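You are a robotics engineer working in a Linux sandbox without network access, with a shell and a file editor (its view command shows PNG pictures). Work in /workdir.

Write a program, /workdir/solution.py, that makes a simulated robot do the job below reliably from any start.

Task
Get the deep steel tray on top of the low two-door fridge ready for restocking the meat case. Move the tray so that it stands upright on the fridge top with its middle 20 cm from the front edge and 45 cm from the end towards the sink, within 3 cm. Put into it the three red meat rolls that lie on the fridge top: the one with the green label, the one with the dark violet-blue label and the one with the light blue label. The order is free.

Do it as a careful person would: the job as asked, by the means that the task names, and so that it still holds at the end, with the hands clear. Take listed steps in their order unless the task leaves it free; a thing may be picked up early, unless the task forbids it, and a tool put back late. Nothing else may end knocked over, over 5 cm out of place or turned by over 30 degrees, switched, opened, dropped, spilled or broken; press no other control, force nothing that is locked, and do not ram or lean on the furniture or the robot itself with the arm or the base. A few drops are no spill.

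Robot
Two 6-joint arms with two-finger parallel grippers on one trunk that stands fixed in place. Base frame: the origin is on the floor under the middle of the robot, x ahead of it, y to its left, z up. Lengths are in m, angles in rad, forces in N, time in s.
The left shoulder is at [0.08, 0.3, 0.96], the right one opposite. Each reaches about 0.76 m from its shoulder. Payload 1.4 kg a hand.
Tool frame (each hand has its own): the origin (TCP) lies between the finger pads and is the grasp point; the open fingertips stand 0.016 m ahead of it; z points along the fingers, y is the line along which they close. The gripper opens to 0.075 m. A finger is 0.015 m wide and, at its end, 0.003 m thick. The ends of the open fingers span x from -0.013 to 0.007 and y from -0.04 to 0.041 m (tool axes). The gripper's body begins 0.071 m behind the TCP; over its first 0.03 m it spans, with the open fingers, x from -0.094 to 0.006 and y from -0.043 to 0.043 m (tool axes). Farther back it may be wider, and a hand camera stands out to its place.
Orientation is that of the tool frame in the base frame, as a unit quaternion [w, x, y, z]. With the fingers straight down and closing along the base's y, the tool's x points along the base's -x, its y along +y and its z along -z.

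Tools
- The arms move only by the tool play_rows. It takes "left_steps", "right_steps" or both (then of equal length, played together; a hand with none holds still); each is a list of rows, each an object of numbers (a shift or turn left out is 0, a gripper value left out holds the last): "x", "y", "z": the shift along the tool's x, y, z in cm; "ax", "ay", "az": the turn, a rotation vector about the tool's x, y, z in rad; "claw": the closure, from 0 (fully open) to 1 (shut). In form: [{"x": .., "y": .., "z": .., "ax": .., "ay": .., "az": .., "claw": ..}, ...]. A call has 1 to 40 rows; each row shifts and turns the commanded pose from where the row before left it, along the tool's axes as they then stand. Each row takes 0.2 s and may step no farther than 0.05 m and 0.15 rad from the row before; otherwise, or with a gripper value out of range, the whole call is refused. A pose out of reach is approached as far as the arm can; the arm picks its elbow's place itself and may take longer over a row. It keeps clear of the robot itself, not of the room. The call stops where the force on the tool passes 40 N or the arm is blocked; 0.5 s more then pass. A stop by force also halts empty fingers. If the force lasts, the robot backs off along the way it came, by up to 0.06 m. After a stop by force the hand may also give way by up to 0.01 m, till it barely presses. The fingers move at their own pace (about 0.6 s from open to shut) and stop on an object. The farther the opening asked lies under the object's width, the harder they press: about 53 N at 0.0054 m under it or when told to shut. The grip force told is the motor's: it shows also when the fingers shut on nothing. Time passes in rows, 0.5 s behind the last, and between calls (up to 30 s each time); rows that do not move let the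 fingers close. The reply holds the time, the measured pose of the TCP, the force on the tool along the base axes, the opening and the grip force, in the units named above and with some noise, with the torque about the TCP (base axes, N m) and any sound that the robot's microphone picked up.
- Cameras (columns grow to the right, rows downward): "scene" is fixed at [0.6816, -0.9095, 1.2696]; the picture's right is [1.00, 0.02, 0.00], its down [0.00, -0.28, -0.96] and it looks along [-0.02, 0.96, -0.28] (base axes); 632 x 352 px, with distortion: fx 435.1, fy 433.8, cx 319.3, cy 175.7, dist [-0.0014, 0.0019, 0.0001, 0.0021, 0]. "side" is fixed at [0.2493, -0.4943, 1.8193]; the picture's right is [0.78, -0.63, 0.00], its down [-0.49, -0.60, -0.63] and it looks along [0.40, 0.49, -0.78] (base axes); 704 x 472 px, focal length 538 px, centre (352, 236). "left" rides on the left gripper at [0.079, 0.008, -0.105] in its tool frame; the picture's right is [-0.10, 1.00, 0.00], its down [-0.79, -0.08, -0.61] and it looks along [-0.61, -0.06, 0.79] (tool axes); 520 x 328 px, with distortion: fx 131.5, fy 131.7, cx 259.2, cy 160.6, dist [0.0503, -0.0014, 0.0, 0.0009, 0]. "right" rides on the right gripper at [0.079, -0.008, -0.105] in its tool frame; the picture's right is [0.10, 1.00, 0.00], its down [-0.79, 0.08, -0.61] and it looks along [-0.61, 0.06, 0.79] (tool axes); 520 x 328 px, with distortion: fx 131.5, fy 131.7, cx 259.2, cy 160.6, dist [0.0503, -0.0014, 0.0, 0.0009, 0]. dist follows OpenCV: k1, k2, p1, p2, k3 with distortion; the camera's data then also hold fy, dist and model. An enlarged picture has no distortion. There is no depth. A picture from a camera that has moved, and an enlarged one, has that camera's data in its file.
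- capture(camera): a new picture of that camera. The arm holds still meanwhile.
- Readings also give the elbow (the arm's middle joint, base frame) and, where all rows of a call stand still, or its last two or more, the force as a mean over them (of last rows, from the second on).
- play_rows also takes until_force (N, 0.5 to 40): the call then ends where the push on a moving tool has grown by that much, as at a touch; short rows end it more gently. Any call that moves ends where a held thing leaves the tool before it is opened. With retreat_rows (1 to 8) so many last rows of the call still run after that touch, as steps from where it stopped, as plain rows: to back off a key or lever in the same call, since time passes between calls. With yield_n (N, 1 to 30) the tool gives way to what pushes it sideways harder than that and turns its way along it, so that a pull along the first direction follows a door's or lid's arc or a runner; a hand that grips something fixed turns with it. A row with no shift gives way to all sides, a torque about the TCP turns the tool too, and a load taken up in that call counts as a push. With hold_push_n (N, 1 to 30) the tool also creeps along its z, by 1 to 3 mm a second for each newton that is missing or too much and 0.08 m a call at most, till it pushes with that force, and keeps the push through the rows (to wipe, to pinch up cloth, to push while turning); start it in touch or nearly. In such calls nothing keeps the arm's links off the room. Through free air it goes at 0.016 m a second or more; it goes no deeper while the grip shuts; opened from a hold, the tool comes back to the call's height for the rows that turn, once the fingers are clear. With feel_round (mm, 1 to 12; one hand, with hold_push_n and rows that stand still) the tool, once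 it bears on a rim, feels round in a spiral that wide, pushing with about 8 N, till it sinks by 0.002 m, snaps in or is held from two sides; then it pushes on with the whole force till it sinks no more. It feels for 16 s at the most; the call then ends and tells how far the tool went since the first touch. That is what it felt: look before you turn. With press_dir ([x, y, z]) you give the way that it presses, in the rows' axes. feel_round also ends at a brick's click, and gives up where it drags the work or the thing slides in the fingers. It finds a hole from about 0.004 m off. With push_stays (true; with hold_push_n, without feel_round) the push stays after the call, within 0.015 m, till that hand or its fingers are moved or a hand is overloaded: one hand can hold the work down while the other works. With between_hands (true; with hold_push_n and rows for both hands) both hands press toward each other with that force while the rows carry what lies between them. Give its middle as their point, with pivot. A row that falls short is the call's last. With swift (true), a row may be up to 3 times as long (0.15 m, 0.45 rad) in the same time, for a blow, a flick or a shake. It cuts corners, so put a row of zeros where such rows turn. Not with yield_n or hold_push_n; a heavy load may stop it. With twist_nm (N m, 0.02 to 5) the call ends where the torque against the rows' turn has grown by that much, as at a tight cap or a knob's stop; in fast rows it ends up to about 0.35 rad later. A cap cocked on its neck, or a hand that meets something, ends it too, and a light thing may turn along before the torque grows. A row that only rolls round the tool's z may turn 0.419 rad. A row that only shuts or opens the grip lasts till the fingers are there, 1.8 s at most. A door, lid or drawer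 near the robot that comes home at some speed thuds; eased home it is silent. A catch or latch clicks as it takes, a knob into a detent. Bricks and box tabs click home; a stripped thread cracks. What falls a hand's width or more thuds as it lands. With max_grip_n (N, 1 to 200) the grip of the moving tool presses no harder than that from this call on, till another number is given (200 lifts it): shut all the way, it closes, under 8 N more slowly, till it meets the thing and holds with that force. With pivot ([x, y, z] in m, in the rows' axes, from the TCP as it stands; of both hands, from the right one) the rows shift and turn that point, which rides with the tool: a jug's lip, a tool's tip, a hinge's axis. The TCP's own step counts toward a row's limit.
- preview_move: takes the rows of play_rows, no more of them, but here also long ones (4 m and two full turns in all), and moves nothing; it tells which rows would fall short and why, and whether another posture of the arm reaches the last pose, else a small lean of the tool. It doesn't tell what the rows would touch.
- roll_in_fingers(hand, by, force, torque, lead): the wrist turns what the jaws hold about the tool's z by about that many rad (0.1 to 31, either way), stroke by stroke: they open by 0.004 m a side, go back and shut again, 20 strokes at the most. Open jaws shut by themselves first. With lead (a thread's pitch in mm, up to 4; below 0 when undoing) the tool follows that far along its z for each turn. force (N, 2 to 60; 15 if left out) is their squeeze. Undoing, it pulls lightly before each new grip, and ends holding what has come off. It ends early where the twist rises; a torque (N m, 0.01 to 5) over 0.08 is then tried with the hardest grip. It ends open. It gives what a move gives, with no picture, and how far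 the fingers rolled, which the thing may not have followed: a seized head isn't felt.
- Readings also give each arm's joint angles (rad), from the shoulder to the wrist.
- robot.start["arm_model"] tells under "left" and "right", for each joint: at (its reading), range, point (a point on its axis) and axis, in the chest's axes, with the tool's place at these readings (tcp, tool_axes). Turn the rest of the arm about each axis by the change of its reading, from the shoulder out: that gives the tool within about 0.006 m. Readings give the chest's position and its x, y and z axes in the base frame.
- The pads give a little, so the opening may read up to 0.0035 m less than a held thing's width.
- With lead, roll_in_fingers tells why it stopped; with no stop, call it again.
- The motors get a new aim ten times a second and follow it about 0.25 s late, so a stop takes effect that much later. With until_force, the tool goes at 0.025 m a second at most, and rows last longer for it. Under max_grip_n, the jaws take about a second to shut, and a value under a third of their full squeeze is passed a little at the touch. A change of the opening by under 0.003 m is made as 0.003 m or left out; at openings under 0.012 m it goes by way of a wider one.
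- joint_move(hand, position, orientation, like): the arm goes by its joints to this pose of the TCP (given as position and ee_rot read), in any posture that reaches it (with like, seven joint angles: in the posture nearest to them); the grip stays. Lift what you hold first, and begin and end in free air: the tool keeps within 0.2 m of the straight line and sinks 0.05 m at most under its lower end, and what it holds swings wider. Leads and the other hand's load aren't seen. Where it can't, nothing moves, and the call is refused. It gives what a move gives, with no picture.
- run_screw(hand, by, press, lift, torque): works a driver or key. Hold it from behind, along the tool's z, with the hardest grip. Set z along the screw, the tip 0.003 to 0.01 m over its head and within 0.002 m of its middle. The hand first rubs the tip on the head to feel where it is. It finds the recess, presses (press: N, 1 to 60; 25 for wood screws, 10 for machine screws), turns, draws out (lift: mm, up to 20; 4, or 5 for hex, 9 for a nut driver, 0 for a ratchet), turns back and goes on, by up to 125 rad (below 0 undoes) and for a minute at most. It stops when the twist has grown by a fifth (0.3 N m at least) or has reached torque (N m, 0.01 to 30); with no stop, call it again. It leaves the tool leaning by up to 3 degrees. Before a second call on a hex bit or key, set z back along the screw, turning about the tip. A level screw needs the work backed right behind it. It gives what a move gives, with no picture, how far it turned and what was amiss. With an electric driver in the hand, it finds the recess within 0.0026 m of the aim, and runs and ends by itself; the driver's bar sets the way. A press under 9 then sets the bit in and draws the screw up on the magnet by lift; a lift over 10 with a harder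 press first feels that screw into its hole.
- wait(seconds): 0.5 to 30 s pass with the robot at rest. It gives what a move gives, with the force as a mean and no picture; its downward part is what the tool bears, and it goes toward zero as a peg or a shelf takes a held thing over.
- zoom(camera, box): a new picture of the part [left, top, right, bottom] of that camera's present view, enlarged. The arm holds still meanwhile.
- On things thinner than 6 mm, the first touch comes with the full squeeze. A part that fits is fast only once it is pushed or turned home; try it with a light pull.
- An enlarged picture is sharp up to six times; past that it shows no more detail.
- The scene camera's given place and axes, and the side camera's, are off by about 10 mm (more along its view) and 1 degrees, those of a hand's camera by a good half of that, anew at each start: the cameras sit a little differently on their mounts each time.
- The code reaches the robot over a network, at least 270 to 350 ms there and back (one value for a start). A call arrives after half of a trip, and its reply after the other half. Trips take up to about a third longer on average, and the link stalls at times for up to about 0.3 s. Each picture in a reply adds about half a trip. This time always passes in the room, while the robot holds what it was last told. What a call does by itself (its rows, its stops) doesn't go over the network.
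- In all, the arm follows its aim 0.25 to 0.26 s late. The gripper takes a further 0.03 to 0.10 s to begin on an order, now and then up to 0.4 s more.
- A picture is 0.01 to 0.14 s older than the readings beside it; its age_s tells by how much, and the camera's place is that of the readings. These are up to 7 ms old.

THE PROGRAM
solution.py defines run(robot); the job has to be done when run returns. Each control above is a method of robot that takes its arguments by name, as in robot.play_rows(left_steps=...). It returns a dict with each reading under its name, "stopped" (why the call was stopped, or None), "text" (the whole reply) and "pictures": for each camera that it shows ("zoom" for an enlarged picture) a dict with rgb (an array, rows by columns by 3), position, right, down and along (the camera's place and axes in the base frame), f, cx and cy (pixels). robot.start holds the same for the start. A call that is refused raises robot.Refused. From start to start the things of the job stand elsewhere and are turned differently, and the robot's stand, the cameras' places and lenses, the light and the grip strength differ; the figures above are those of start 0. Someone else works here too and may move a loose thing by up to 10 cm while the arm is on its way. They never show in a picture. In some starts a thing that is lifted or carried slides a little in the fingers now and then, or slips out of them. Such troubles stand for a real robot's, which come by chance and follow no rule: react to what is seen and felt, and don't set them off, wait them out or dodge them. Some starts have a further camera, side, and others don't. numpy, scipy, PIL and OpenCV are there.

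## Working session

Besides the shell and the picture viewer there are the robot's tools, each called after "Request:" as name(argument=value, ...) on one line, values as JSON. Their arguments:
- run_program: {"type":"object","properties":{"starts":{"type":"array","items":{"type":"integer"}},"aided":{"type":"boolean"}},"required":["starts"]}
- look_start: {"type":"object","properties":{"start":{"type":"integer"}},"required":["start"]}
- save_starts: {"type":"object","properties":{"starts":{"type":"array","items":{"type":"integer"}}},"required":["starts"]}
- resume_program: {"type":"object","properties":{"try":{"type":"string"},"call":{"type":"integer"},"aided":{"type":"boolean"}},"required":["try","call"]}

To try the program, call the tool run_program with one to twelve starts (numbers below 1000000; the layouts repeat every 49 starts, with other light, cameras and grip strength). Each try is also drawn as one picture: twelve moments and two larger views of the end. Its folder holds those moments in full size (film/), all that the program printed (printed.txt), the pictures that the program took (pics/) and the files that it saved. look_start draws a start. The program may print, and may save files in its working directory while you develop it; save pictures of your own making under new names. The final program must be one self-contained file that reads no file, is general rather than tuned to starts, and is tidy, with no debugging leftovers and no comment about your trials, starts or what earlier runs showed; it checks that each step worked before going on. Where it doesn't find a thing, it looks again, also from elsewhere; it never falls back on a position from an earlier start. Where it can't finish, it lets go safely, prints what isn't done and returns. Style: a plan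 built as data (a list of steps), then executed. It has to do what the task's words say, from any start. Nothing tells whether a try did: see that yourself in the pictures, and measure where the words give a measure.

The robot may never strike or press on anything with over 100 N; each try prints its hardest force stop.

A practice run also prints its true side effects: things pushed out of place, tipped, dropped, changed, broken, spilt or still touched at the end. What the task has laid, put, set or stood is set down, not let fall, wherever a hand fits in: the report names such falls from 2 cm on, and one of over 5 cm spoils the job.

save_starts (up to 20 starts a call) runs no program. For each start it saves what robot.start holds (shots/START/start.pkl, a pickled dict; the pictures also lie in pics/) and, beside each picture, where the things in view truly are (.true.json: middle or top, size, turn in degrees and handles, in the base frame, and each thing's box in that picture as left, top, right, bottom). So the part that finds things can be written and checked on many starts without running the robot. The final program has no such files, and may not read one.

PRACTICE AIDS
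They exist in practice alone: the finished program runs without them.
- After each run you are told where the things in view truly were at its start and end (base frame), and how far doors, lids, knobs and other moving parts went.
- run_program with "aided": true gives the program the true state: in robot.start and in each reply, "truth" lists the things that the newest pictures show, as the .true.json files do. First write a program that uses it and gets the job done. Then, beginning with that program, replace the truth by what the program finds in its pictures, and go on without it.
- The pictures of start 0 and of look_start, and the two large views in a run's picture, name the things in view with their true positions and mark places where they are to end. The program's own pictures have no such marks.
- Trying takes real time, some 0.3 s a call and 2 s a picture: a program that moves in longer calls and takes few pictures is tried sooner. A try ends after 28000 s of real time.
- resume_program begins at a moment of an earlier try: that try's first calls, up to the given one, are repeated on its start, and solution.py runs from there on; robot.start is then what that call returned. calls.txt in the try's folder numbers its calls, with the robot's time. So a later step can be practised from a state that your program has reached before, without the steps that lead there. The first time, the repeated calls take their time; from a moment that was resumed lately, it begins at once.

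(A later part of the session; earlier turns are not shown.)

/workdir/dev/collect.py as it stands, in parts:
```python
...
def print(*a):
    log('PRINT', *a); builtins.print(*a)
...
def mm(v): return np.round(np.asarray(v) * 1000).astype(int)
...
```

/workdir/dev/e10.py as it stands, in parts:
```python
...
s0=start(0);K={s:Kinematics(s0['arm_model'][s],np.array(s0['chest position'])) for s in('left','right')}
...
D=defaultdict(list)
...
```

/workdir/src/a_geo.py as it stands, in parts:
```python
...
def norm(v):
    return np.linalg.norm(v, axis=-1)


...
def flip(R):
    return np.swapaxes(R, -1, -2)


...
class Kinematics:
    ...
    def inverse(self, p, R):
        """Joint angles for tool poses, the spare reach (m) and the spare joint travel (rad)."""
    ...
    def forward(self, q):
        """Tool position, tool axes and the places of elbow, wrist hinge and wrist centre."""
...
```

```bash
cd /workdir && cat src/e_job.py
```

```text
# ---------------------------------------------------------------- planning

ROLL_FORCE, TRAY_FORCE = 200, 200

# Tool positions from the hover to the touch, the tool's axes, and the chosen values that they follow from.
Way = namedtuple("Way", "points axes values")


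class Load:
    """A roll in the fingers. Its grip is the tool's pitch, and how far its middle lies along it and beyond the TCP."""

    def __init__(self, label, grip):
        self.label, self.grip = label, grip

    def points(self, p, R):
        pitch, along, depth = self.grip
        return p[..., None, :] + ((along + ROLL_CORE) * [-np.cos(pitch), 0, np.sin(pitch)] + depth * np.array([np.sin(pitch), 0, np.cos(pitch)])) @ flip(R)


def choose(cost, bounds, earlier=None):
    """The cheapest values within the bounds, or None where none will do. A way once chosen is kept to, even if a little tight."""
    def total(values):
        return cost(*values) + (0 if earlier is None else 0.1 * norm((values.T - earlier) / np.ptp(bounds, 1)))

    best = differential_evolution(total, bounds, strategy="randtobest1bin", maxiter=130, popsize=140 // len(bounds), tol=0.003, recombination=0.8,
                                  rng=RANDOM, x0=None if earlier is None else np.clip(earlier, *(np.array(bounds) + [1e-6, -1e-6]).T), polish=False, updating="deferred", vectorized=True)
    return best.x if best.fun < (1 if earlier is None else 8) else None


def way_down(p, R, lift=0.035):
    near = p - 0.04 * R[..., 2]
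    return np.stack([near + np.multiply.outer(lift, UP), near + np.multiply.outer(lift / 2, UP), near, p])


def roll_way(middle, yaw, bank, grip, lift=0.035):
    """The way down to where the hand holds a level roll with this middle and heading."""
    pitch, along, depth = (np.asarray(value) for value in grip)
    R = hold_axes(yaw, pitch, bank)
    return way_down(middle - along[..., None] * heading(yaw) - depth[..., None] * hold_axes(yaw, 0, bank)[..., 2], R, lift), R


def snap(angle, base, period):
    return angle - wrap(angle - base, period)


class IntoTray:
    """Places for a roll in the tray: side by side, from its ends inwards."""
    steepest, bounds = 0.5, [(-0.05, 0.05), (-0.11, 0.11), (0, 0.06), (-4, 4), (-0.7, 0.7)]

    def __init__(self, scene):
        self.scene = scene

    def way(self, grip, x, y, rise, yaw, bank):
        middle = place(np.stack([x, y, TRAY_FLOOR + ROLL_RADIUS + rise], -1), self.scene.tray).reshape(np.shape(x) + (3,))
        points, R = roll_way(middle, yaw, bank, grip, TRAY_HEIGHT - 0.01 - rise)
        points[:3] -= np.multiply.outer(0.2 * y, heading(self.scene.tray[2] + np.pi / 2))
        return points, R, roll_core(middle, yaw)

    def cost(self, core, x, y, rise, yaw, bank):
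        return 0.7 * (0.11 - np.abs(y)) + 0.2 * np.abs(x) + 5 * rise + 0.2 * np.sin(yaw - self.scene.tray[2]) ** 2


class BesideTray:
    """Places for a roll on the fridge top where the left hand reaches it and the tray doesn't pass."""
    steepest, bounds = 1.0, [(-0.1, 0.25), (-0.25, 0.1), (-4, 4), (-0.7, 0.7)]

    def __init__(self, scene):
        self.scene = scene

    def way(self, grip, x, y, yaw, bank):
        middle = np.stack([x, y, 0 * x], -1) + [*(self.scene.loading_spot()[:2] - [0.04, 0.30]), ROLL_HEIGHT]
        return (*roll_way(middle, yaw, bank, grip), roll_core(middle, yaw))

    def cost(self, core, x, y, yaw, bank):
        room = self.scene.sweep_gap(core, self.scene.loading_spot())
        edge = -beyond(core, self.scene.top, TOP_HALF).max(-1)
        return np.hypot(x, y) + 0.04 * np.sin(yaw - 0.7) ** 2 + shortfall(room, 0.02, 0.06) + shortfall(edge, 0.035, 0.06)


def put_cost(arm, label, target, grip, values):
    points, R, core = target.way(grip, *values)
    gap = arm.scene.clearance(core + (points - points[-1])[..., None, :], ROLL_RADIUS, ("top", label)).min(0)
    return arm.strain(points, R, FULL_OPENING, [label]) + shortfall(gap, 0.002, 0.015) + 0.02 * values[-1] ** 2 + target.cost(core, *values)


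def plan_put(arm, target, earlier=None):
    """The way to set the held roll down."""
    label, grip = arm.load.label, arm.load.grip
    values = choose(lambda *values: put_cost(arm, label, target, grip, values), target.bounds, earlier)
    return None if values is None else Way(*target.way(grip, *values)[:2], values)


def plan_pick(arm, label, target, earlier=None):
    """The way to grip a roll so that it can be set down at the target or, with no target, dragged nearer."""
    roll = arm.scene.rolls[label]

    def way(pitch, along, depth, yaw, bank, *_):
        return roll_way(roll[:3], snap(yaw, roll[3], np.pi), bank, (pitch, along, depth))

    def cost(pitch, along, depth, yaw, bank, *put):
        own = arm.strain(*way(pitch, along, depth, yaw, bank), FULL_OPENING, between=label) + 0.02 * (pitch ** 2 + bank ** 2) + 3 * np.abs(depth)
        return own + (np.abs(along) + put_cost(arm, label, target, (pitch, along, depth), put) if target else 0.3 * np.abs(along))

    pitch, along, depth = (target.steepest, 0.007, 0.008) if target else (1.1, 0.062, 0.012)
    values = choose(cost, [(-pitch, pitch), (-along, along), (-0.004, depth), (-4, 4), (-0.8, 0.8)] + (target.bounds if target else []), earlier)
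    return None if values is None else Way(*way(*values), values)


def plan_stroke(arm, label, earlier=None):
    """The way to set the shut fingers on a roll, as far behind its top as they get, to roll it nearer."""
    roll = arm.scene.rolls[label]
    outward, axis, across = arm.outward(roll[:3]), heading(roll[3]), heading(roll[3] + np.pi / 2)
    across *= np.sign(across @ outward)
    path = np.outer([0.06, 0.04, 0.02, 0, -0.01], UP) - np.outer([0.03, 0.015, 0, 0, 0.05], outward)

    def way(along, behind, yaw, pitch, bank):
        R = hold_axes(yaw, pitch, bank)
        tip = roll[:3] + np.outer(along, axis) + ROLL_RADIUS * (np.outer(np.sin(behind), across) + np.outer(np.cos(behind), UP))
        return tip - 0.013 * R[..., 2] + path[:, None], R

    def cost(along, behind, yaw, pitch, bank):
        points, R = way(along, behind, yaw, pitch, bank)
        shank = arm.scene.clearance((points[3] - 0.02 * R[..., 2])[:, None], 0.01, ("top", "tray"))
        return arm.strain(points, R, 0, between=label) + shortfall(shank, -0.004, 0.002) + 0.4 * np.abs(along) - 0.08 * behind + 0.02 * pitch ** 2

    values = choose(cost, [(-0.045, 0.045), (0, 0.01 + (across @ outward) ** 2), (-4, 4), (-0.6, 0.6), (-1.35, 1.35)], earlier)
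    if values is not None:
        points, R = way(*values)
        return Way(points[:4, 0], R, values)


def plan_slide(arm, goal, earlier=None):
    """The way to grip the tray's rim, near the line along which its middle is to go."""
    tray = arm.scene.tray
    step = np.r_[goal[:2] - tray[:2], 0]

    def way(wall, along, yaw, pitch, bank, _):
        wall = snap(wall, 0, np.pi / 2)
        outward, sideways = heading(wall), heading(wall + np.pi / 2)
        half = np.r_[TRAY_HALF, 0]
        rim = outward * (half - FLANGE / 2) + np.asarray(along)[..., None] * sideways * (half - TRAY_CORNER - 0.015) + (TRAY_HEIGHT - 0.006) * UP
        R = hold_axes(snap(yaw, tray[2] + wall + np.pi / 2, np.pi), pitch, bank)
        return way_down(place(rim, tray).reshape(rim.shape), R, 0.02), R

    def cost(wall, along, yaw, pitch, bank, share):
        points, R = way(wall, along, yaw, pitch, bank, share)
        end = (points + share[:, None] * step)[2:]
        lever = points[-1] - [*tray[:2], 0]
        return (arm.strain(points, R, FULL_OPENING, between="tray") + arm.strain(end, R, FULL_OPENING, ["tray", *LABELS]) + 0.02 * pitch ** 2 + 0.06 * bank ** 2
                + 0.6 * np.abs(np.cross(lever, unit(step))[:, 2]) - 0.05 * lever @ unit(step) + 0.3 * (1 - share))

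    values = choose(cost, [(-3.9, 3.9), (-1, 1), (-4, 4), (-0.7, 0.7), (-0.55, 0.55), (0.3, 1)], earlier)
    return None if values is None else Way(*way(*values), values)


# ---------------------------------------------------------------- the job

class Job:
    def __init__(self, robot):
        self.robot, self.scene = robot, Scene()
        self.arms = self.left, self.right = Arm(robot, "left", self.scene), Arm(robot, "right", self.scene)
        self.troubles = (Trouble, robot.Refused)
        self.failures = Counter()    # of each way to handle a roll, since the last success
        self.watch = None            # the right hand's view from the lookout where it rests

    def look_round(self, lookout):
        views = []
        for arm in self.arms:
            with suppress(*self.troubles):
                arm.park(lookout, FULL_OPENING if arm.mount is None else 0)
            if arm.mount is None:
                arm.calibrate()
                arm.grip(ROLL_FORCE)
            views.append(arm.look(np.array([0.62, 0.1, TOP_HEIGHT]), 1.8))
        self.watch = views[-1]
        return views

    def survey(self):
        """Find everything anew, also from the other lookouts where something is missing."""
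        scene = self.scene
        for lookouts in ([0], [1, 0]):
            views = [view for lookout in lookouts for view in self.look_round(lookout)]
            if scene.top is None:
                data = self.robot.start["pictures"]["scene"]
                scene.top = scene.find_top(views + [View([Picture(data)], *camera_of(data), camera_of(data)[0], (0.01, 0.015))])
            if scene.top is not None and scene.update(views):
                return

    def check_roll(self, arm, label):
        """Look at the roll from nearby. It lies level on the top, so any other height or slope is the arm's error."""
        view = arm.look()
        self.scene.last_seen.update(self.scene.rolls)
        view.register([TOP_EDGES, TRAY_EDGES], [self.scene.top, self.scene.tray], 1500)
        roll = self.scene.find_roll([view], label, 0.1, 0.006, 0.04)
        if roll is None:
            raise Trouble(f"the roll with the {label} label isn't where it was")
        arm.error = view.error + np.r_[0, 0, ROLL_HEIGHT - roll[2], 0, 0, 0]
        self.scene.rolls[label] = np.r_[roll[:2], ROLL_HEIGHT, roll[3], 0, roll[5]]

    def check_tray(self):
        """Look with the right hand, which rests at its lookout, where the tray stands now."""
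        view = self.right.look(np.r_[self.scene.tray[:2], TOP_HEIGHT + TRAY_HEIGHT], 3)
        view.error = self.watch.error
        if not self.scene.track_tray(view):
            raise Trouble("the tray isn't where it was")

    def home_in(self, arm, way, plan, check, opening=None):
        """Hover over the work and look, until what is seen no longer changes the way down. Returns that way."""
        for _ in range(4):
            if way is None:
                break
            arm.go(way.points[0], way.axes, opening)
            check()
            way = plan(way.values)
            if way and norm(way.points[0] - arm.pose()[0]) < 0.02 and angle_between(way.axes, arm.pose()[1]) < 0.2:
                return way
        raise Trouble(f"the {arm.side} hand finds no way down")

    def take(self, arm, label, target, way):
        way = self.home_in(arm, way, partial(plan_pick, arm, label, target), partial(self.check_roll, arm, label), FULL_OPENING)
        arm.descend(way, 0.012)
        arm.grip(ROLL_FORCE)
        if not arm.holds_roll():
            raise Trouble(f"the {arm.side} hand didn't get the roll")
        arm.load = Load(label, way.values[:3])
        return way

    def put(self, arm, target, way):
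        arm.error = np.zeros(6)
        way = self.home_in(arm, way, partial(plan_put, arm, target), self.check_tray if isinstance(target, IntoTray) else lambda: None)
        if not arm.holds_roll():
            raise Trouble(f"the roll has slipped out of the {arm.side} hand")
        arm.descend(way, 0.025)
        arm.shift(-0.02 * UP, 0.006)
        middle, end = arm.load.points(*arm.pose())[1:]
        self.scene.rolls[arm.load.label] = np.r_[middle[:2], ROLL_HEIGHT, bearing(end - middle), 0, 0]
        arm.release()
        arm.ascend(way)

    def carry(self, arm, label, target):
        """Lift a roll and set it down at the target. Tells whether the arm has a way to."""
        if way := plan_pick(arm, label, target):
            way = self.take(arm, label, target, way)
            arm.ascend(way)
            self.put(arm, target, plan_put(arm, target, way.values[5:]))
        return bool(way)

    def drag(self, arm, label):
        """Pull a roll nearer by its end. Tells whether the arm has a way to."""
        if way := plan_pick(arm, label, None):
            way = self.take(arm, label, None, way)
            arm.slide(-0.1 * arm.outward(way.points[-1]))
            arm.release()
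            arm.ascend(way)
        return bool(way)

    def stroke(self, arm, label):
        """Roll a roll nearer with the fingertips. Tells whether the arm has a way to."""
        if way := plan_stroke(arm, label):
            way = self.home_in(arm, way, partial(plan_stroke, arm, label), partial(self.check_roll, arm, label), 0)
            arm.descend(way, 0.02)
            inward = -arm.outward(way.points[-1])
            arm.shift(0.01 * inward - 0.025 * UP, 0.006)
            arm.shift(0.06 * inward, 0.008)
            arm.shift(0.06 * UP)
        return bool(way)

    def move_roll(self, label, into_tray=True):
        """Lay a roll into the tray or else bring it nearer, by the first means that is possible and hasn't failed twice."""
        if label not in self.scene.rolls:
            raise Trouble(f"the roll with the {label} label isn't to be seen")
        near, far = sorted(self.arms, key=lambda arm: norm(self.scene.rolls[label][:3] - arm.kinematics.base))
        means = [partial(self.carry, self.left, label, IntoTray(self.scene)), partial(self.carry, near, label, BesideTray(self.scene)),
                 partial(self.carry, far, label, BesideTray(self.scene)), partial(self.drag, near, label), partial(self.stroke, near, label)]
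        for k in sorted(range(0 if into_tray else 1, len(means)), key=lambda k: self.failures[label, k] // 2):
            self.failures[label, k] += 1
            if means[k]():
                return self.failures.clear()
        raise Trouble(f"no hand gets at the roll with the {label} label")

    def move_tray(self, goal):
        """Slide the tray by its rim, after clearing its path."""
        scene = self.scene
        for label, roll in scene.rolls.items():
            if not scene.in_tray(label) and scene.sweep_gap(roll_core(roll[:3], roll[3]), goal) < 0.008:
                return self.move_roll(label, into_tray=False)
        arm = self.left
        way = self.home_in(arm, plan_slide(arm, goal), partial(plan_slide, arm, goal), self.check_tray, FULL_OPENING)
        arm.descend(way, 0.012)
        arm.grip(TRAY_FORCE)
        if not 0.004 < arm.opening() < 0.025:
            raise Trouble(f"the {arm.side} hand didn't get the tray's rim")
        self.check_tray()
        step = way.values[-1] * (goal - scene.tray)[:2]
        arm.slide(np.r_[step, 0])
        scene.shift_tray(step)
        arm.release()
        arm.ascend(way)

    def let_go(self, arm):
        """Set down what the hand still holds, and open the fingers."""
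        if arm.load and arm.holds_roll():
            with suppress(*self.troubles):
                arm.rise()
                self.put(arm, BesideTray(self.scene), plan_put(arm, BesideTray(self.scene)))
        if arm.load and arm.holds_roll():
            with suppress(*self.troubles):
                arm.shift((ROLL_HEIGHT - 0.02 - arm.read_pose()[0][2]) * UP, 0.006)
        if arm.load or 0.003 < arm.opening() < 0.07:
            with suppress(*self.troubles):
                arm.release()


@dataclass
class Step:
    aim: str
    done: object
    act: object
    tries: int

    def due(self):
        return self.tries > 0 and not self.done()


def make_plan(job):
    scene = job.scene

    def tray_at(spot, tolerance):
        return norm((scene.tray - spot)[:2]) < tolerance

    order = sorted(LABELS, key=lambda label: norm(scene.rolls[label][:2] - scene.loading_spot()[:2] + [0.2, 0.3]) if label in scene.rolls else 9)
    loading = [Step(f"putting the roll with the {label} label into the tray", partial(scene.in_tray, label), partial(job.move_roll, label), 14) for label in order]
    return [Step("bringing the tray within easy reach", lambda: tray_at(scene.loading_spot(), 0.035) or not any(map(Step.due, loading)),
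                 partial(job.move_tray, scene.loading_spot()), 9),
            *loading,
            Step("setting the tray at its place", partial(tray_at, scene.spot(GOAL), 0.012), partial(job.move_tray, scene.spot(GOAL)), 9)]


def run(robot):
    job = Job(robot)
    job.survey()
    if job.scene.tray is None:
        return print("Nothing is done: the fridge top or the tray isn't to be seen.")
    plan = make_plan(job)
    while step := next(filter(Step.due, plan), None):
        step.tries -= 1
        try:
            step.act()
        except job.troubles as trouble:
            print(f"While {step.aim}: {trouble}")
            for arm in job.arms:
                job.let_go(arm)
        job.survey()
    undone = [step.aim for step in plan if not step.done()]
    print("Not done: " + "; ".join(undone) if undone else "The tray is at its place with the three rolls in it.")
```

```bash
cd /workdir && cat dev/dbg.py && cat dev/off.py && cat dev/collect.py && cat dev/e8.py && cat dev/e10.py; ls runs | tail -20; ls /tmp/err_*
```

```text
# ---------------------------------------------------------------- debugging wrappers
import builtins, time, traceback, pickle
np.set_printoptions(precision=1, suppress=True, linewidth=200)
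TRUE = {}; CLOCK = [0]; NPIC = [0]; RAW = []
def log(*a):
    with open('log.txt', 'a') as f: builtins.print(f'{CLOCK[0]:5.0f}', *a, file=f)
def print(*a):
    log('PRINT', *a); builtins.print(*a)
class Spy:
    def __init__(s, robot): s.r = robot; s.start = robot.start; s.Refused = robot.Refused; s.note(robot.start)
    def note(s, r):
        CLOCK[0] = r.get('clock', CLOCK[0])
        for t in r.get('truth') or []:
            n = t['name']
            k = 'tray' if 'pan' in n else 'green' if 'lean' in n else 'violet-blue' if 'sirloin' in n else 'light blue' if 'round' in n else 'top' if 'top' in n else None
            if k: TRUE[k] = t
        if r is not s.start:
            for l in r['text'].split('\n'):
                if l and not l.startswith(('left_', 'right_', 'chest', 'clock', 'picture', 'truth')) and 'joints allow' not in l and 'pictures' not in l and r.get('right_position'): log('   !', l[:200])
        return r
    def __getattr__(s, n): return lambda **k: s.note(getattr(s.r, n)(**k))
def mm(v): return np.round(np.asarray(v) * 1000).astype(int)
def dg(v): return np.round(np.degrees(v)).astype(int)
def versus(S, names):
    out = ''
    for n in names:
        if n == 'tray' and S.tray is not None:
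            out += f" tray{mm(S.tray[:2])}{dg(S.tray[2])}" + (f"e{mm(S.tray[:2] - TRUE[n]['centre'][:2])}{dg(wrap(S.tray[2] - np.radians(TRUE[n]['yaw'] + 90), np.pi))}" if n in TRUE else '')
        elif n not in S.rolls: out += f' {n[0]} MISSING q{S.quality.get(n, 0):.2f}'
        else:
            p = S.rolls[n]
            out += f" {n[0]}{mm(p[:2])}{dg(wrap(p[3]))},s{dg(wrap(p[5]))},q{S.quality.get(n, 0):.2f}" + (f"e{mm(p[:3] - TRUE[n]['centre'])}{dg(wrap(p[3] - np.radians(TRUE[n]['yaw']), np.pi))}" if n in TRUE else '')
    return out
def draw(view, pic, S, k=2, extra=()):
    im = pic.rgb[:, :, ::-1].copy(); im[pic.clear == 0] = im[pic.clear == 0] * 0.7 + [40, 0, 0]
    im = cv2.resize(im, None, fx=k, fy=k, interpolation=cv2.INTER_CUBIC)
    dot_ = lambda u, c: cv2.circle(im, tuple(((u + 0.5) * k * 16 - 8).astype(int).tolist()), 18, c, -1, cv2.LINE_AA, 4)
    for m, p in ((TOP_EDGES, S.top), (TRAY_EDGES, S.tray)):
        if p is None: continue
        a, b = map(pic.pixels, view.ends(m, np.array(p))); d, _, vis = pic.match(a, b, m[:, 6], 1.5)
        for u, dd, v in zip(a, d, vis):
            if v: dot_(u, (0, 255, 0) if dd > .5 else (0, 200, 255) if dd > .25 else (0, 0, 255))
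    for p in [*S.rolls.values(), *extra]:
        X = FINE_SKIN.points @ roll_axes(p).T + p[:3]; u = pic.pixels(view.seen(X)).clip(-3000, 3000)
        cv2.polylines(im, [cv2.convexHull(((u + .5) * k * 16 - 8).astype(np.int32))], True, (0, 255, 255), 1, cv2.LINE_AA, 4)
    return im
def save(tag, ims):
    NPIC[0] += 1; cv2.imwrite(f'd{NPIC[0]:02d}_{tag}.jpg', np.vstack([cv2.resize(i, (1040, 656)) for i in ims])); return f'd{NPIC[0]:02d}'
def hook(cls, name):
    def deco(f):
        old = getattr(cls, name); setattr(cls, name, lambda *a, **k: f(old, *a, **k))
    return deco
VIEWS = []
@hook(Arm, 'look')
def _(old, s, *a):
    v = old(s, *a); VIEWS.append(v)
    RAW.append(dict(side=s.side, pose=s.read_pose(), opening=s.opening(), position=v.position, axes=v.axes, true=dict(TRUE), load=s.load and (s.load.label, s.load.grip), clock=CLOCK[0],
                    scene=pickle.loads(pickle.dumps((s.scene.top, s.scene.tray, s.scene.rolls))), pics=[dict(rgb=p.rgb, f=p.focal[0], fy=p.focal[1], cx=p.centre[0], cy=p.centre[1], dist=p.dist) for p in v.pictures]))
    return v
@hook(Job, 'survey')
def _(old, s):
    VIEWS.clear(); old(s); S = s.scene
    log('SURVEY', save('survey', [draw(v, v.pictures[-1], S) for v in VIEWS]), f'#{len(RAW)-1}', versus(S, ['tray', *LABELS]), f"top e{mm(S.top[:2] - TRUE['top']['top'][:2])}{np.degrees(S.top[2]):.1f}" if 'top' in TRUE and S.top is not None and NPIC[0] == 1 else '')
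@hook(Job, 'check_roll')
def _(old, s, arm, label):
    try: old(s, arm, label)
    finally: log('  roll', save('roll', [draw(VIEWS[-1], VIEWS[-1].pictures[0], s.scene)]), f'#{len(RAW)-1}', versus(s.scene, [label]), 'arm', mm(arm.error[:3]), dg(arm.error[3:]))
@hook(Job, 'check_tray')
def _(old, s):
    try: old(s)
    finally:
        v = VIEWS[-1]
        log('  tray', save('tray', [draw(v, v.pictures[-1], s.scene)]), f'#{len(RAW)-1}', versus(s.scene, ['tray']), '%.2f' % np.divide(*v.support(TRAY_EDGES, s.scene.tray)))
@hook(Arm, 'go')
def _(old, s, *a):
    old(s, *a)
    if s.load and TRUE:
        s.look(); c = s.load.points(*s.read_pose()); t = TRUE[s.load.label]
        log('  load', f'#{len(RAW)-1}', f"e{mm(c[1] - t['centre'])}", dg(wrap(bearing(c[2] - c[0]) - np.radians(t['yaw']), np.pi)), 'foot', mm(np.array(t['foot_top_z']) - t['centre'][2]), s.opening())
@hook(Arm, 'descend')
def _(old, s, way, tol):
    try: old(s, way, tol)
    finally: log('  down', s.side, np.round(way.values, 3).tolist(), 'miss', mm(s.pose()[0] - way.points[-1]), dg(angle_between(s.pose()[1], way.axes)), 'cmd', mm(s.command[0] - s.read_pose()[0]))
@hook(Arm, 'grip')
def _(old, s, f):
    old(s, f); log('  grip', s.side, s.opening(), s.reading[s.side + '_grip_force'])
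@hook(Arm, 'release')
def _(old, s, *a):
    p = s.read_pose()[0]; old(s, *a); log('  open', s.side, mm(p), mm(s.read_pose()[0] - p), s.opening())
@hook(Arm, 'slide')
def _(old, s, step):
    p = s.read_pose(); old(s, step); log('  slide', mm(step), mm(s.read_pose()[0] - p[0]), dg(Rotation.from_matrix(s.read_pose()[1] @ p[1].T).as_rotvec()))
@hook(Job, 'take')
def _(old, s, arm, label, target, way):
    log('TAKE', arm.side, label, type(target).__name__); return old(s, arm, label, target, way)
@hook(Job, 'stroke')
def _(old, s, arm, label):
    log('STROKE?', label); return old(s, arm, label)
@hook(Job, 'move_tray')
def _(old, s, goal):
    log('MOVE TRAY', mm(goal[:2])); return old(s, goal)
plain_run = run
def run(robot):
    t = time.process_time()
    try: plain_run(Spy(robot))
    except Exception: log(traceback.format_exc()); builtins.print('CRASH')
    log('cpu', round(time.process_time() - t))
    pickle.dump(RAW, open('raw.pkl', 'wb'))
import sys,time,glob,pickle; sys.path.insert(0,'/workdir/dev');sys.path.insert(0,'/workdir')
from lay import *
from mont import mont
for f in('a_geo','b_vis','c_scene','d_arm','e_job'): exec(compile(open(f'/workdir/src/{f}.py').read(),f,'exec'))
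_d=open('/workdir/dev/dbg.py').read();exec(_d[_d.index('def mm('):_d.index('def save(')])
np.set_printoptions(precision=3,suppress=True,linewidth=190);cv2.setNumThreads(1)
def raw(d): return pickle.load(open(f'/workdir/runs/{d}/raw.pkl','rb'))
def view_of(r,k=None):
    p,R=r['pose'];v=View([Picture(d) for d in r['pics'][:k]],r['position'],r['axes'],p,(0.007,0.045))
    for H in hand_hulls(r['opening']): v.cover(p+H@R.T)
    return v
def true_scene(r):
    S=Scene();T=r['true'];S.top=np.r_[T['top']['top'][:2],0];S.tray=np.r_[T['tray']['centre'][:2],wrap(np.radians(T['tray']['yaw']+90),np.pi)]
    S.rolls={l:np.r_[T[l]['centre'],np.radians(T[l]['yaw']),0,0] for l in LABELS if l in T};return S

# ---------------------------------------------------------------- debugging wrappers
import builtins, time, traceback, pickle
np.set_printoptions(precision=1, suppress=True, linewidth=200)
TRUE = {}; CLOCK = [0]; NPIC = [0]; RAW = []
def log(*a):
    with open('log.txt', 'a') as f: builtins.print(f'{CLOCK[0]:5.0f}', *a, file=f)
def print(*a):
    log('PRINT', *a); builtins.print(*a)
class Spy:
    def __init__(s, robot): s.r = robot; s.start = robot.start; s.Refused = robot.Refused; s.note(robot.start)
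    def note(s, r):
        CLOCK[0] = r.get('clock', CLOCK[0])
        for t in r.get('truth') or []:
            n = t['name']
            k = 'tray' if 'pan' in n else 'green' if 'lean' in n else 'violet-blue' if 'sirloin' in n else 'light blue' if 'round' in n else 'top' if 'top' in n else None
            if k: TRUE[k] = t
        if r is not s.start:
            for l in r['text'].split('\n'):
                if l and not l.startswith(('left_', 'right_', 'chest', 'clock', 'picture', 'truth')) and 'joints allow' not in l and 'pictures' not in l and r.get('right_position'): log('   !', l[:200])
        return r
    def __getattr__(s, n): return lambda **k: s.note(getattr(s.r, n)(**k))
def mm(v): return np.round(np.asarray(v) * 1000).astype(int)
def dg(v): return np.round(np.degrees(v)).astype(int)
def versus(S, names):
    out = ''
    for n in names:
        if n == 'tray' and S.tray is not None:
            out += f" tray{mm(S.tray[:2])}{dg(S.tray[2])}" + (f"e{mm(S.tray[:2] - TRUE[n]['centre'][:2])}{dg(wrap(S.tray[2] - np.radians(TRUE[n]['yaw'] + 90), np.pi))}" if n in TRUE else '')
        elif n not in S.rolls: out += f' {n[0]} MISSING q{S.quality.get(n, 0):.2f}'
        else:
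            p = S.rolls[n]
            out += f" {n[0]}{mm(p[:2])}{dg(wrap(p[3]))},s{dg(wrap(p[5]))},q{S.quality.get(n, 0):.2f}" + (f"e{mm(p[:3] - TRUE[n]['centre'])}{dg(wrap(p[3] - np.radians(TRUE[n]['yaw']), np.pi))}" if n in TRUE else '')
    return out
def draw(view, pic, S, k=2, extra=()):
    im = pic.rgb[:, :, ::-1].copy(); im[pic.clear == 0] = im[pic.clear == 0] * 0.7 + [40, 0, 0]
    im = cv2.resize(im, None, fx=k, fy=k, interpolation=cv2.INTER_CUBIC)
    dot_ = lambda u, c: cv2.circle(im, tuple(((u + 0.5) * k * 16 - 8).astype(int).tolist()), 18, c, -1, cv2.LINE_AA, 4)
    for m, p in ((TOP_EDGES, S.top), (TRAY_EDGES, S.tray)):
        if p is None: continue
        a, b = map(pic.pixels, view.ends(m, np.array(p))); d, _, vis = pic.match(a, b, m[:, 6], 1.5)
        for u, dd, v in zip(a, d, vis):
            if v: dot_(u, (0, 255, 0) if dd > .5 else (0, 200, 255) if dd > .25 else (0, 0, 255))
    for p in [*S.rolls.values(), *extra]:
        X = FINE_SKIN.points @ roll_axes(p).T + p[:3]; u = pic.pixels(view.seen(X)).clip(-3000, 3000)
        cv2.polylines(im, [cv2.convexHull(((u + .5) * k * 16 - 8).astype(np.int32))], True, (0, 255, 255), 1, cv2.LINE_AA, 4)
    return im
def save(tag, ims):
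    NPIC[0] += 1; cv2.imwrite(f'd{NPIC[0]:02d}_{tag}.jpg', np.vstack([cv2.resize(i, (1040, 656)) for i in ims])); return f'd{NPIC[0]:02d}'
def hook(cls, name):
    def deco(f):
        old = getattr(cls, name); setattr(cls, name, lambda *a, **k: f(old, *a, **k))
    return deco
VIEWS = []
@hook(Arm, 'look')
def _(old, s, *a):
    v = old(s, *a); VIEWS.append(v)
    RAW.append(dict(side=s.side, pose=s.read_pose(), opening=s.opening(), position=v.position, axes=v.axes, true=dict(TRUE), load=s.load and (s.load.label, s.load.grip), clock=CLOCK[0],
                    scene=pickle.loads(pickle.dumps((s.scene.top, s.scene.tray, s.scene.rolls))), pics=[dict(rgb=p.rgb, f=p.focal[0], fy=p.focal[1], cx=p.centre[0], cy=p.centre[1], dist=p.dist) for p in v.pictures]))
    return v
@hook(Job, 'survey')
def _(old, s):
    VIEWS.clear(); old(s); S = s.scene
    log('SURVEY', save('survey', [draw(v, v.pictures[-1], S) for v in VIEWS]), f'#{len(RAW)-1}', versus(S, ['tray', *LABELS]), f"top e{mm(S.top[:2] - TRUE['top']['top'][:2])}{np.degrees(S.top[2]):.1f}" if 'top' in TRUE and S.top is not None and NPIC[0] == 1 else '')
@hook(Job, 'check_roll')
def _(old, s, arm, label):
    try: old(s, arm, label)
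    finally: log('  roll', save('roll', [draw(VIEWS[-1], VIEWS[-1].pictures[0], s.scene)]), f'#{len(RAW)-1}', versus(s.scene, [label]), 'arm', mm(arm.error[:3]), dg(arm.error[3:]))
@hook(Job, 'check_tray')
def _(old, s):
    try: old(s)
    finally:
        v = VIEWS[-1]
        log('  tray', save('tray', [draw(v, v.pictures[-1], s.scene)]), f'#{len(RAW)-1}', versus(s.scene, ['tray']), '%.2f' % np.divide(*v.support(TRAY_EDGES, s.scene.tray)))
@hook(Arm, 'go')
def _(old, s, *a):
    old(s, *a)
    if s.load and TRUE:
        s.look(); c = s.load.points(*s.read_pose()); t = TRUE[s.load.label]
        log('  load', f'#{len(RAW)-1}', f"e{mm(c[1] - t['centre'])}", dg(wrap(bearing(c[2] - c[0]) - np.radians(t['yaw']), np.pi)), 'foot', mm(np.array(t['foot_top_z']) - t['centre'][2]), s.opening())
@hook(Arm, 'descend')
def _(old, s, way, tol):
    try: old(s, way, tol)
    finally: log('  down', s.side, np.round(way.values, 3).tolist(), 'miss', mm(s.pose()[0] - way.points[-1]), dg(angle_between(s.pose()[1], way.axes)), 'cmd', mm(s.command[0] - s.read_pose()[0]))
@hook(Arm, 'grip')
def _(old, s, f):
    old(s, f); log('  grip', s.side, s.opening(), s.reading[s.side + '_grip_force'])
@hook(Arm, 'release')
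def _(old, s, *a):
    p = s.read_pose()[0]; old(s, *a); log('  open', s.side, mm(p), mm(s.read_pose()[0] - p), s.opening())
@hook(Arm, 'slide')
def _(old, s, step):
    p = s.read_pose(); old(s, step); log('  slide', mm(step), mm(s.read_pose()[0] - p[0]), dg(Rotation.from_matrix(s.read_pose()[1] @ p[1].T).as_rotvec()))
@hook(Job, 'take')
def _(old, s, arm, label, target, way):
    log('TAKE', arm.side, label, type(target).__name__); return old(s, arm, label, target, way)
@hook(Job, 'stroke')
def _(old, s, arm, label):
    log('STROKE?', label); return old(s, arm, label)
@hook(Job, 'move_tray')
def _(old, s, goal):
    log('MOVE TRAY', mm(goal[:2])); return old(s, goal)
plain_run = run
def run(robot):
    t = time.process_time()
    try: plain_run(Spy(robot))
    except Exception: log(traceback.format_exc()); builtins.print('CRASH')
    log('cpu', round(time.process_time() - t))
    pickle.dump(RAW, open('raw.pkl', 'wb'))

def run(robot):
    robot = Spy(robot); job = Job(robot)
    L = np.array([(0.45, -0.27, 0.55, 1.66, -0.19, 1.25), (0.68, 0.55, 0.53, 1.66, -1.05, -1.94)])
    LOOKOUTS['left'] = np.vstack([LOOKOUTS['left'], L]); LOOKOUTS['right'] = np.vstack([LOOKOUTS['right'], L * [-1, 1, 1, 1, -1, -1]])
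    for k in (2, 1, 3, 0): job.look_round(k)
    pickle.dump(RAW, open('raw.pkl', 'wb'))
__name__='x'
exec(open('/workdir/dev/e7.py').read())
def one(d):
    R=raw(d);out=[];seen=[]
    for k,r in enumerate(R):
        if r['load']: continue
        q=K[r['side']].inverse(*r['pose'])[0]
        if any(s==r['side'] and np.abs(q-p).max()<.08 for s,p in seen): continue
        seen.append((r['side'],q))
        try: v,S,l=true_error(r)
        except Exception as e: continue
        out.append(dict(d=d,k=k,side=r['side'],q=q,pose=r['pose'],cam=r['position'],error=v.error,l=l))
    pickle.dump(out,open(f'/tmp/err_{d}.pkl','wb'))
from multiprocessing import Process
ds=sys.argv[1:]
def many(ds):
    for d in ds: one(d)
P=[Process(target=many,args=(ds[k::2],)) for k in(0,1)]
[p.start() for p in P];[p.join() for p in P]
exec(open('/workdir/dev/off.py').read())
s0=start(0);K={s:Kinematics(s0['arm_model'][s],np.array(s0['chest position'])) for s in('left','right')}
from collections import defaultdict
D=defaultdict(list)
for f in sorted(glob.glob('/tmp/err_*.pkl')):
    for e in pickle.load(open(f,'rb')):
        if e['l'] is None and e['d'][:3]!='016': continue
        D[e['d'].split('start')[1],e['side']].append(e)
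def skew(v): return np.cross(np.eye(3),v)
def blocks(side,e):
    q=e['q'];k=K[side];p,R,j=k.forward(q);P,RR,JJ=k.forward(q+np.eye(6)*1e-5)
    J=np.c_[P-p,Rotation.from_matrix(RR@R.T).as_rotvec()].T/1e-5
    pts=np.vstack([j,p-.09*R[:,2]]);PT=np.concatenate([JJ,(P-.09*RR[:,:,2])[:,None]],1)
    tau=-((PT-pts)[...,2]/1e-5)@np.array([1.2,.9,.4,.7])*9.8
    Z=np.zeros((3,3));I=np.eye(3);cam=e['cam']
    return dict(joint=(J,np.radians([1.5,2,2,4,2,3])),baserot=(np.vstack([-skew(p-k.base),I])[:,:2],[.02]*2),baseshift=(np.vstack([I,Z]),[.005]*3),
        mshift=(np.vstack([R,Z]),[.004]*3),mrot=(np.vstack([-skew(p-cam)@R,R]),[.01]*3),flex=((J*tau)[:,1:5],[.002,.004,.01,.01]),gain=(J*(q-[0,.14,2.06,.93,0,0]),[.02]*6))
W=1/np.repeat([.003,.012],3)
def fit(es,side,names,use=None):
    B=[blocks(side,e) for e in es];A=np.array([np.hstack([b[n][0] for n in names]) for b in B]);sg=np.concatenate([B[0][n][1] for n in names])
    y=np.array([e['error'] for e in es]);w=np.ones(len(es));use=np.ones(len(es)) if use is None else np.array(use)*1.
    for it in range(8):
        M=(A*W[:,None]*(w*use)[:,None,None]).reshape(-1,6 if 0 else A.shape[2]);x=np.linalg.solve(M.T@M+np.diag(sg**-2),M.T@(y*W*(w*use)[:,None]).ravel())
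        res=y-A@x;w=1/np.sqrt(1+(norm(res*W)/4)**2)
    return x,res
if __name__=='__main__':
  for names in(['joint'],['joint','baserot'],['joint','baseshift'],['joint','mshift','mrot'],['joint','flex'],['joint','gain'],['joint','baserot','mshift','mrot'],['joint','flex','mshift','mrot'],['joint','baserot','flex','mshift','mrot']):
    a=[];b=[]
    for key,es in sorted(D.items()):
        x,res=fit(es,key[1],names);a.append(np.sqrt(np.mean(np.minimum(norm(res[:,:3]),.025)**2)))
        look=np.array([e['l'] is None for e in es]);x,res=fit(es,key[1],names,look);b.append(np.median(norm(res[~look,:3])))
    print(names,'\n   fit',mm(a),mm(np.mean(a)*10)/10,'\n   predict',mm(b),mm(np.mean(b)*10)/10)
  print('raw hover',mm([np.median([norm(e['error'][:3]) for e in es if e['l']]) for k,es in sorted(D.items())]),sorted(D))
  for key in[('24','right'),('33','left'),('0','right'),('5','right')]:
    x,res=fit(D[key],key[1],['joint','baserot','mshift','mrot']);print(key,np.degrees(x[:8]).round(1),mm(x[8:11]),np.degrees(x[11:]).round(1))
012_start33
013_start0
013_start24
013_start26
013_start33
013_start37
013_start5
014_start24
014_start26
014_start5
015_start24
015_start26
015_start33
015_start5
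016_start0
016_start24
016_start26
016_start33
016_start37
016_start5
/tmp/err_013_start0.pkl
/tmp/err_013_start24.pkl
/tmp/err_013_start26.pkl
/tmp/err_013_start33.pkl
/tmp/err_013_start37.pkl
/tmp/err_013_start5.pkl
/tmp/err_014_start24.pkl
/tmp/err_014_start26.pkl
/tmp/err_014_start5.pkl
/tmp/err_015_start24.pkl
/tmp/err_015_start26.pkl
/tmp/err_015_start33.pkl
/tmp/err_015_start5.pkl
/tmp/err_016_start0.pkl
/tmp/err_016_start24.pkl
/tmp/err_016_start26.pkl
/tmp/err_016_start33.pkl
/tmp/err_016_start37.pkl
/tmp/err_016_start5.pkl
```

```bash
cd /workdir && cat dev/e7.py; cat dev/lay.py; sed -n 1,200p dev/e9.py | tail -25
```

```text
exec(open('/workdir/dev/off.py').read())
s0=start(0);K={s:Kinematics(s0['arm_model'][s],np.array(s0['chest position'])) for s in('left','right')}
def like(v,label,pose,spin,err,skin):
    position,axes=v.camera(err);P=np.tile(pose,(len(err),1));P[:,5]=spin
    A,off=roll_axes(P),P[:,:3]-position
    seen=skin.points@np.float32(flip(axes@A))+np.float32(apply(axes,off))[:,None]
    facing=np.float32(-apply(flip(A),off))@skin.normals.T-dot(skin.points,skin.normals)
    ang=np.maximum(facing,0)*skin.areas/dot(seen,seen)**1.5;pic=v.pictures[0]
    row,col,vis=pic.index(pic.pixels(seen))
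    return (ang*vis*pic.colours(label)[skin.kinds,row,col]).sum(-1)/(.0093/norm(pose[:3]-v.position)**2)
def true_error(r):
    S=true_scene(r);v=view_of(r);v.spread=np.repeat([.015,.07],3)
    if len(r['pics'])>1:
        v.register([TOP_EDGES,TRAY_EDGES],[S.top,S.tray]);adjust([v],[TOP_EDGES,TRAY_EDGES],[S.top,S.tray],[[1e-5]*3]*2);return v,S,None
    near=sorted(S.rolls,key=lambda l:norm(S.rolls[l][:3]-r['pose'][0]));near=[l for l in near if norm(S.rolls[l][:3]-r['pose'][0])<.35 and not S.in_tray(l)]
    for l in near:
        S.rolls[l][3]=r['scene'][2][l][3]-wrap(r['scene'][2][l][3]-S.rolls[l][3],np.pi);S.rolls[l][5]=r['scene'][2][l][5]
    def cost(x,skin,slack):
        e=x[:,:6];c=.5*norm(e/v.spread)**2-v.support(TOP_EDGES,S.top,e,slack)[0]-v.support(TRAY_EDGES,S.tray,e,slack)[0]*.5
        for k,l in enumerate(near): c=c-(150 if k==0 else 60)*like(v,l,S.rolls[l],S.rolls[l][5]+x[:,6]*(k==0),e,skin)
        return c
    sp=np.r_[v.spread,.2]
    x=min((search(partial(cost,skin=COARSE_SKIN,slack=4.),around(np.zeros(7),sp,1500),sp/2,rounds=14) for _ in range(2)),key=lambda t:t[1])[0]
    x,c=search(partial(cost,skin=FINE_SKIN,slack=2.),around(x,sp/8,100),sp/6,rounds=16,count=80)
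    v.error=x[:6];return v,S,near[0]
if __name__=='__main__':
  d=sys.argv[1];R=raw(d);ims=[];last={}
  for k,r in enumerate(R[:int(sys.argv[2])]):
    if r['load']: continue
    q=K[r['side']].inverse(*r['pose'])[0]
    if len(r['pics'])>1:
        if last.get(r['side'],0)>=2: continue
        last[r['side']]=last.get(r['side'],0)+1
    v,S,l=true_error(r);Rt=r['pose'][1]
    print(k,r['side'],l,'q',dg(q),'shift',mm(v.error[:3]),'rot',dg(v.error[3:]),'| tool',mm(Rt.T@v.error[:3]),dg(Rt.T@v.error[3:]),'mount',mm(Rt.T@(r['position']-r['pose'][0])),flush=True)
    if l: ims.append(draw(v,v.pictures[0],S,1))
  cv2.imwrite(f'/tmp/e7_{d}.png',mont(ims,3))
import pickle,json,glob,numpy as np
def layout(i):
    T={}
    for f in glob.glob(f'/workdir/shots/{i}/pics/*.true.json'):
        for t in json.load(open(f))['things']:
            n=t['name']
            k='tray' if 'pan' in n else 'green' if 'lean' in n else 'violet' if 'sirloin' in n else 'blue' if 'round' in n else 'top' if 'top' in n else 'ldoor' if 'left b' in n else 'rdoor' if 'right b' in n else None
            if k: T[k]=t
    if 'top' not in T:
        d=T.get('ldoor'); 
        if d: c=[d['pivot'][0]+0.35,d['pivot'][1]-0.447,0.87]
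        else: d=T['rdoor']; c=[d['pivot'][0]+0.35,d['pivot'][1]+0.447,0.87]
        T['top']=dict(top=c)
    return T
def start(i): return pickle.load(open(f'/workdir/shots/{i}/start.pkl','rb'))
exec(open('/workdir/dev/off.py').read())
s0=start(0);K={s:Kinematics(s0['arm_model'][s],np.array(s0['chest position'])) for s in('left','right')}
from collections import defaultdict
D=defaultdict(list)
for f in sorted(glob.glob('/tmp/err_*.pkl')):
    for e in pickle.load(open(f,'rb')): D[e['d'].split('start')[1],e['side']].append(e)
def jac(side,q):
    p,R,_=K[side].forward(q);P,RR,_=K[side].forward(q+np.eye(6)*1e-5)
    return np.c_[P-p,Rotation.from_matrix(RR@R.T).as_rotvec()].T/1e-5
W=1/np.repeat([.003,.015],3)
for key,es in sorted(D.items()):
    A=np.array([jac(key[1],e['q']) for e in es]);y=np.array([e['error'] for e in es]);w=np.ones(len(es))
    for it in range(8):
        M=(A*W[:,None]*w[:,None,None]).reshape(-1,6);x=np.linalg.solve(M.T@M+np.eye(6)/.1**2,M.T@(y*W*w[:,None]).ravel())
        res=y-A@x;w=1/np.sqrt(1+(norm(res*W)/3)**2)
    print(key,len(es),'offsets',np.degrees(x).round(1),'raw',mm(np.median(norm(y[:,:3]))),dg(np.median(norm(y[:,3:]))),'resid',mm(np.median(norm(res[:,:3]))),np.degrees(np.median(norm(res[:,3:]))).round(1))
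    if key[0] in sys.argv[1:]:
        for e,r in zip(es,res): print('     ',e['d'][:3],e['k'],str(e['l'])[:4],dg(e['q']),mm(e['error'][:3]),dg(e['error'][3:]),'res',mm(r[:3]),dg(r[3:]))
```

```bash
cd /workdir && export OMP_NUM_THREADS=1 OPENBLAS_NUM_THREADS=1; cat > dev/e11.py <<'E'
__name__='x'
exec(open('/workdir/dev/e10.py').read())
from scipy.optimize import least_squares
Q0={s:K[s].inverse(np.array(s0[s+'_position']),Rotation.from_quat(np.roll(s0[s+'_ee_rot'],-1)).as_matrix())[0] for s in K}
def pred(side,q,x):
    k=K[side];p,R,_=k.forward(q);P,RR,_=k.forward(q+x[:6])
    return np.c_[P+x[6:9]-p,Rotation.from_matrix(RR@flip(R)).as_rotvec()]
SG=np.radians([.8,.8,1,4,2.5,3])
def fit2(side,es,mode,ss):
    q=np.array([e['q'] for e in es]);y=np.array([e['error'] for e in es])
    def f(x):
        h=pred(side,Q0[side][None],np.r_[x[:6],0,0,0])[0,:3]
        exp={'free':0*h,'zero':-h,'cap':-h*min(1,.012/max(norm(h),1e-9)),'cap15':-h*min(1,.015/max(norm(h),1e-9)),'clip':-np.clip(h,-.012,.012)}[mode]
        return np.r_[((pred(side,q,x)-y)*W).ravel(),x[:6]/SG,(x[6:]-exp)/ss]
    return least_squares(f,np.zeros(9)+1e-4,loss='soft_l1',f_scale=2,x_scale=.01).x
for mode,ss in[('free',.005),('free',.008),('zero',.003),('zero',.006),('cap',.002),('cap',.004),('cap15',.003),('clip',.003)]:
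    b=[];c=[]
    for key,es in sorted(D.items()):
        x=fit2(key[1],[e for e in es if e['l'] is None],mode,ss);h=[e for e in es if e['l']]
        r=pred(key[1],np.array([e['q'] for e in h]),x)-np.array([e['error'] for e in h])
        b.append(np.median(norm(r[:,:3])));c.append(np.median(norm(r[:,3:])))
    print(mode,ss,mm(b),mm(np.mean(b)*10)/10,np.degrees(c).round(1))
for key,es in sorted(D.items()):
    x=fit2(key[1],es,'free',.01);h=pred(key[1],Q0[key[1]][None],np.r_[x[:6],0,0,0])[0,:3];print(key,len(es),np.degrees(x[:6]).round(1),mm(x[6:]),mm(-h))
E
python3 dev/e11.py
```

```text
free 0.005 [ 5  6  3 11  7  4  6  3  6  5  4  6] 5.5 [1.2 0.5 1.  2.8 1.  1.2 1.2 0.9 2.4 1.1 1.2 1.4]
free 0.008 [ 5  5  3 11  7  5  5  3  5  5  4  6] 5.4 [1.1 0.5 1.  2.8 1.  1.2 1.2 0.9 2.4 1.1 1.2 1.5]
zero 0.003 [ 5  3  3 16  6  5  5  3  5  5  4  5] 5.4 [1.2 0.5 1.1 3.  1.  1.2 1.1 0.9 2.4 1.1 1.2 1.4]
zero 0.006 [ 5  4  3 13  6  5  5  3  5  5  4  5] 5.3 [1.2 0.5 1.  2.9 1.  1.2 1.1 0.9 2.4 1.1 1.2 1.4]
cap 0.002 [ 5  4  3 11  6  5  6  3  5  5  4  4] 5.1 [1.3 0.5 1.1 2.8 1.  1.2 1.2 0.9 2.4 1.1 1.3 1.3]
cap 0.004 [ 6  4  3 11  6  5  5  3  5  5  4  5] 5.2 [1.1 0.5 1.1 2.8 1.  1.2 1.2 0.9 2.4 1.1 1.2 1.4]
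cap15 0.003 [ 5  4  3 11  6  5  5  3  5  5  4  5] 5.1 [1.2 0.5 1.1 2.8 1.  1.2 1.1 0.9 2.4 1.1 1.2 1.4]
clip 0.003 [ 5  4  3 11  6  5  5  3  5  5  4  5] 5.1 [1.2 0.5 1.1 2.9 1.  1.2 1.1 0.9 2.4 1.1 1.2 1.4]
('0', 'left') 7 [ 0.2  0.5 -0.1  3.  -0.1 -1.8] [8 0 2] [12  1 -1]
('0', 'right') 6 [-0.4  0.1 -0.6 -2.9  1.   1. ] [-12  -1  -1] [-15  -2   0]
('24', 'left') 12 [ 0.1  0.3 -0.1  1.8  0.5  3.1] [ 5 -2 -1] [ 8 -4 -1]
('24', 'right') 13 [-0.6  0.1  2.4  8.5  2.  -1.1] [10 -2  1] [48 -3 -3]
('26', 'left') 12 [-0.2  0.5  0.  -1.9  1.2 -0.2] [-8 -2  1] [-7 -2  3]
('26', 'right') 12 [-0.5  0.1  0.1  1.   1.5 -1.3] [3 0 0] [ 4 -1  0]
('33', 'left') 11 [ 0.7  0.2  0.4  3.4 -1.8 -2. ] [12  5  2] [17  4 -1]
('33', 'right') 6 [ 0.2  0.3 -0.4  2.1 -0.8  1.5] [ 6 -1 -2] [ 7  0 -2]
('37', 'left') 7 [ 0.4  0.5 -0.4 -1.2 -0.7  0.5] [-9  1  1] [-7  0  1]
('37', 'right') 6 [ 0.9 -0.   0.3  0.9 -2.7 -0.5] [1 1 0] [5 4 0]
('5', 'left') 8 [ 0.5  0.7  0.   0.5 -0.6  3.9] [ 0 -3  3] [ 3 -4  3]
('5', 'right') 9 [-0.1 -0.1  0.5 -2.5 -0.3 -2. ] [-11   2   1] [-8  3  3]
```

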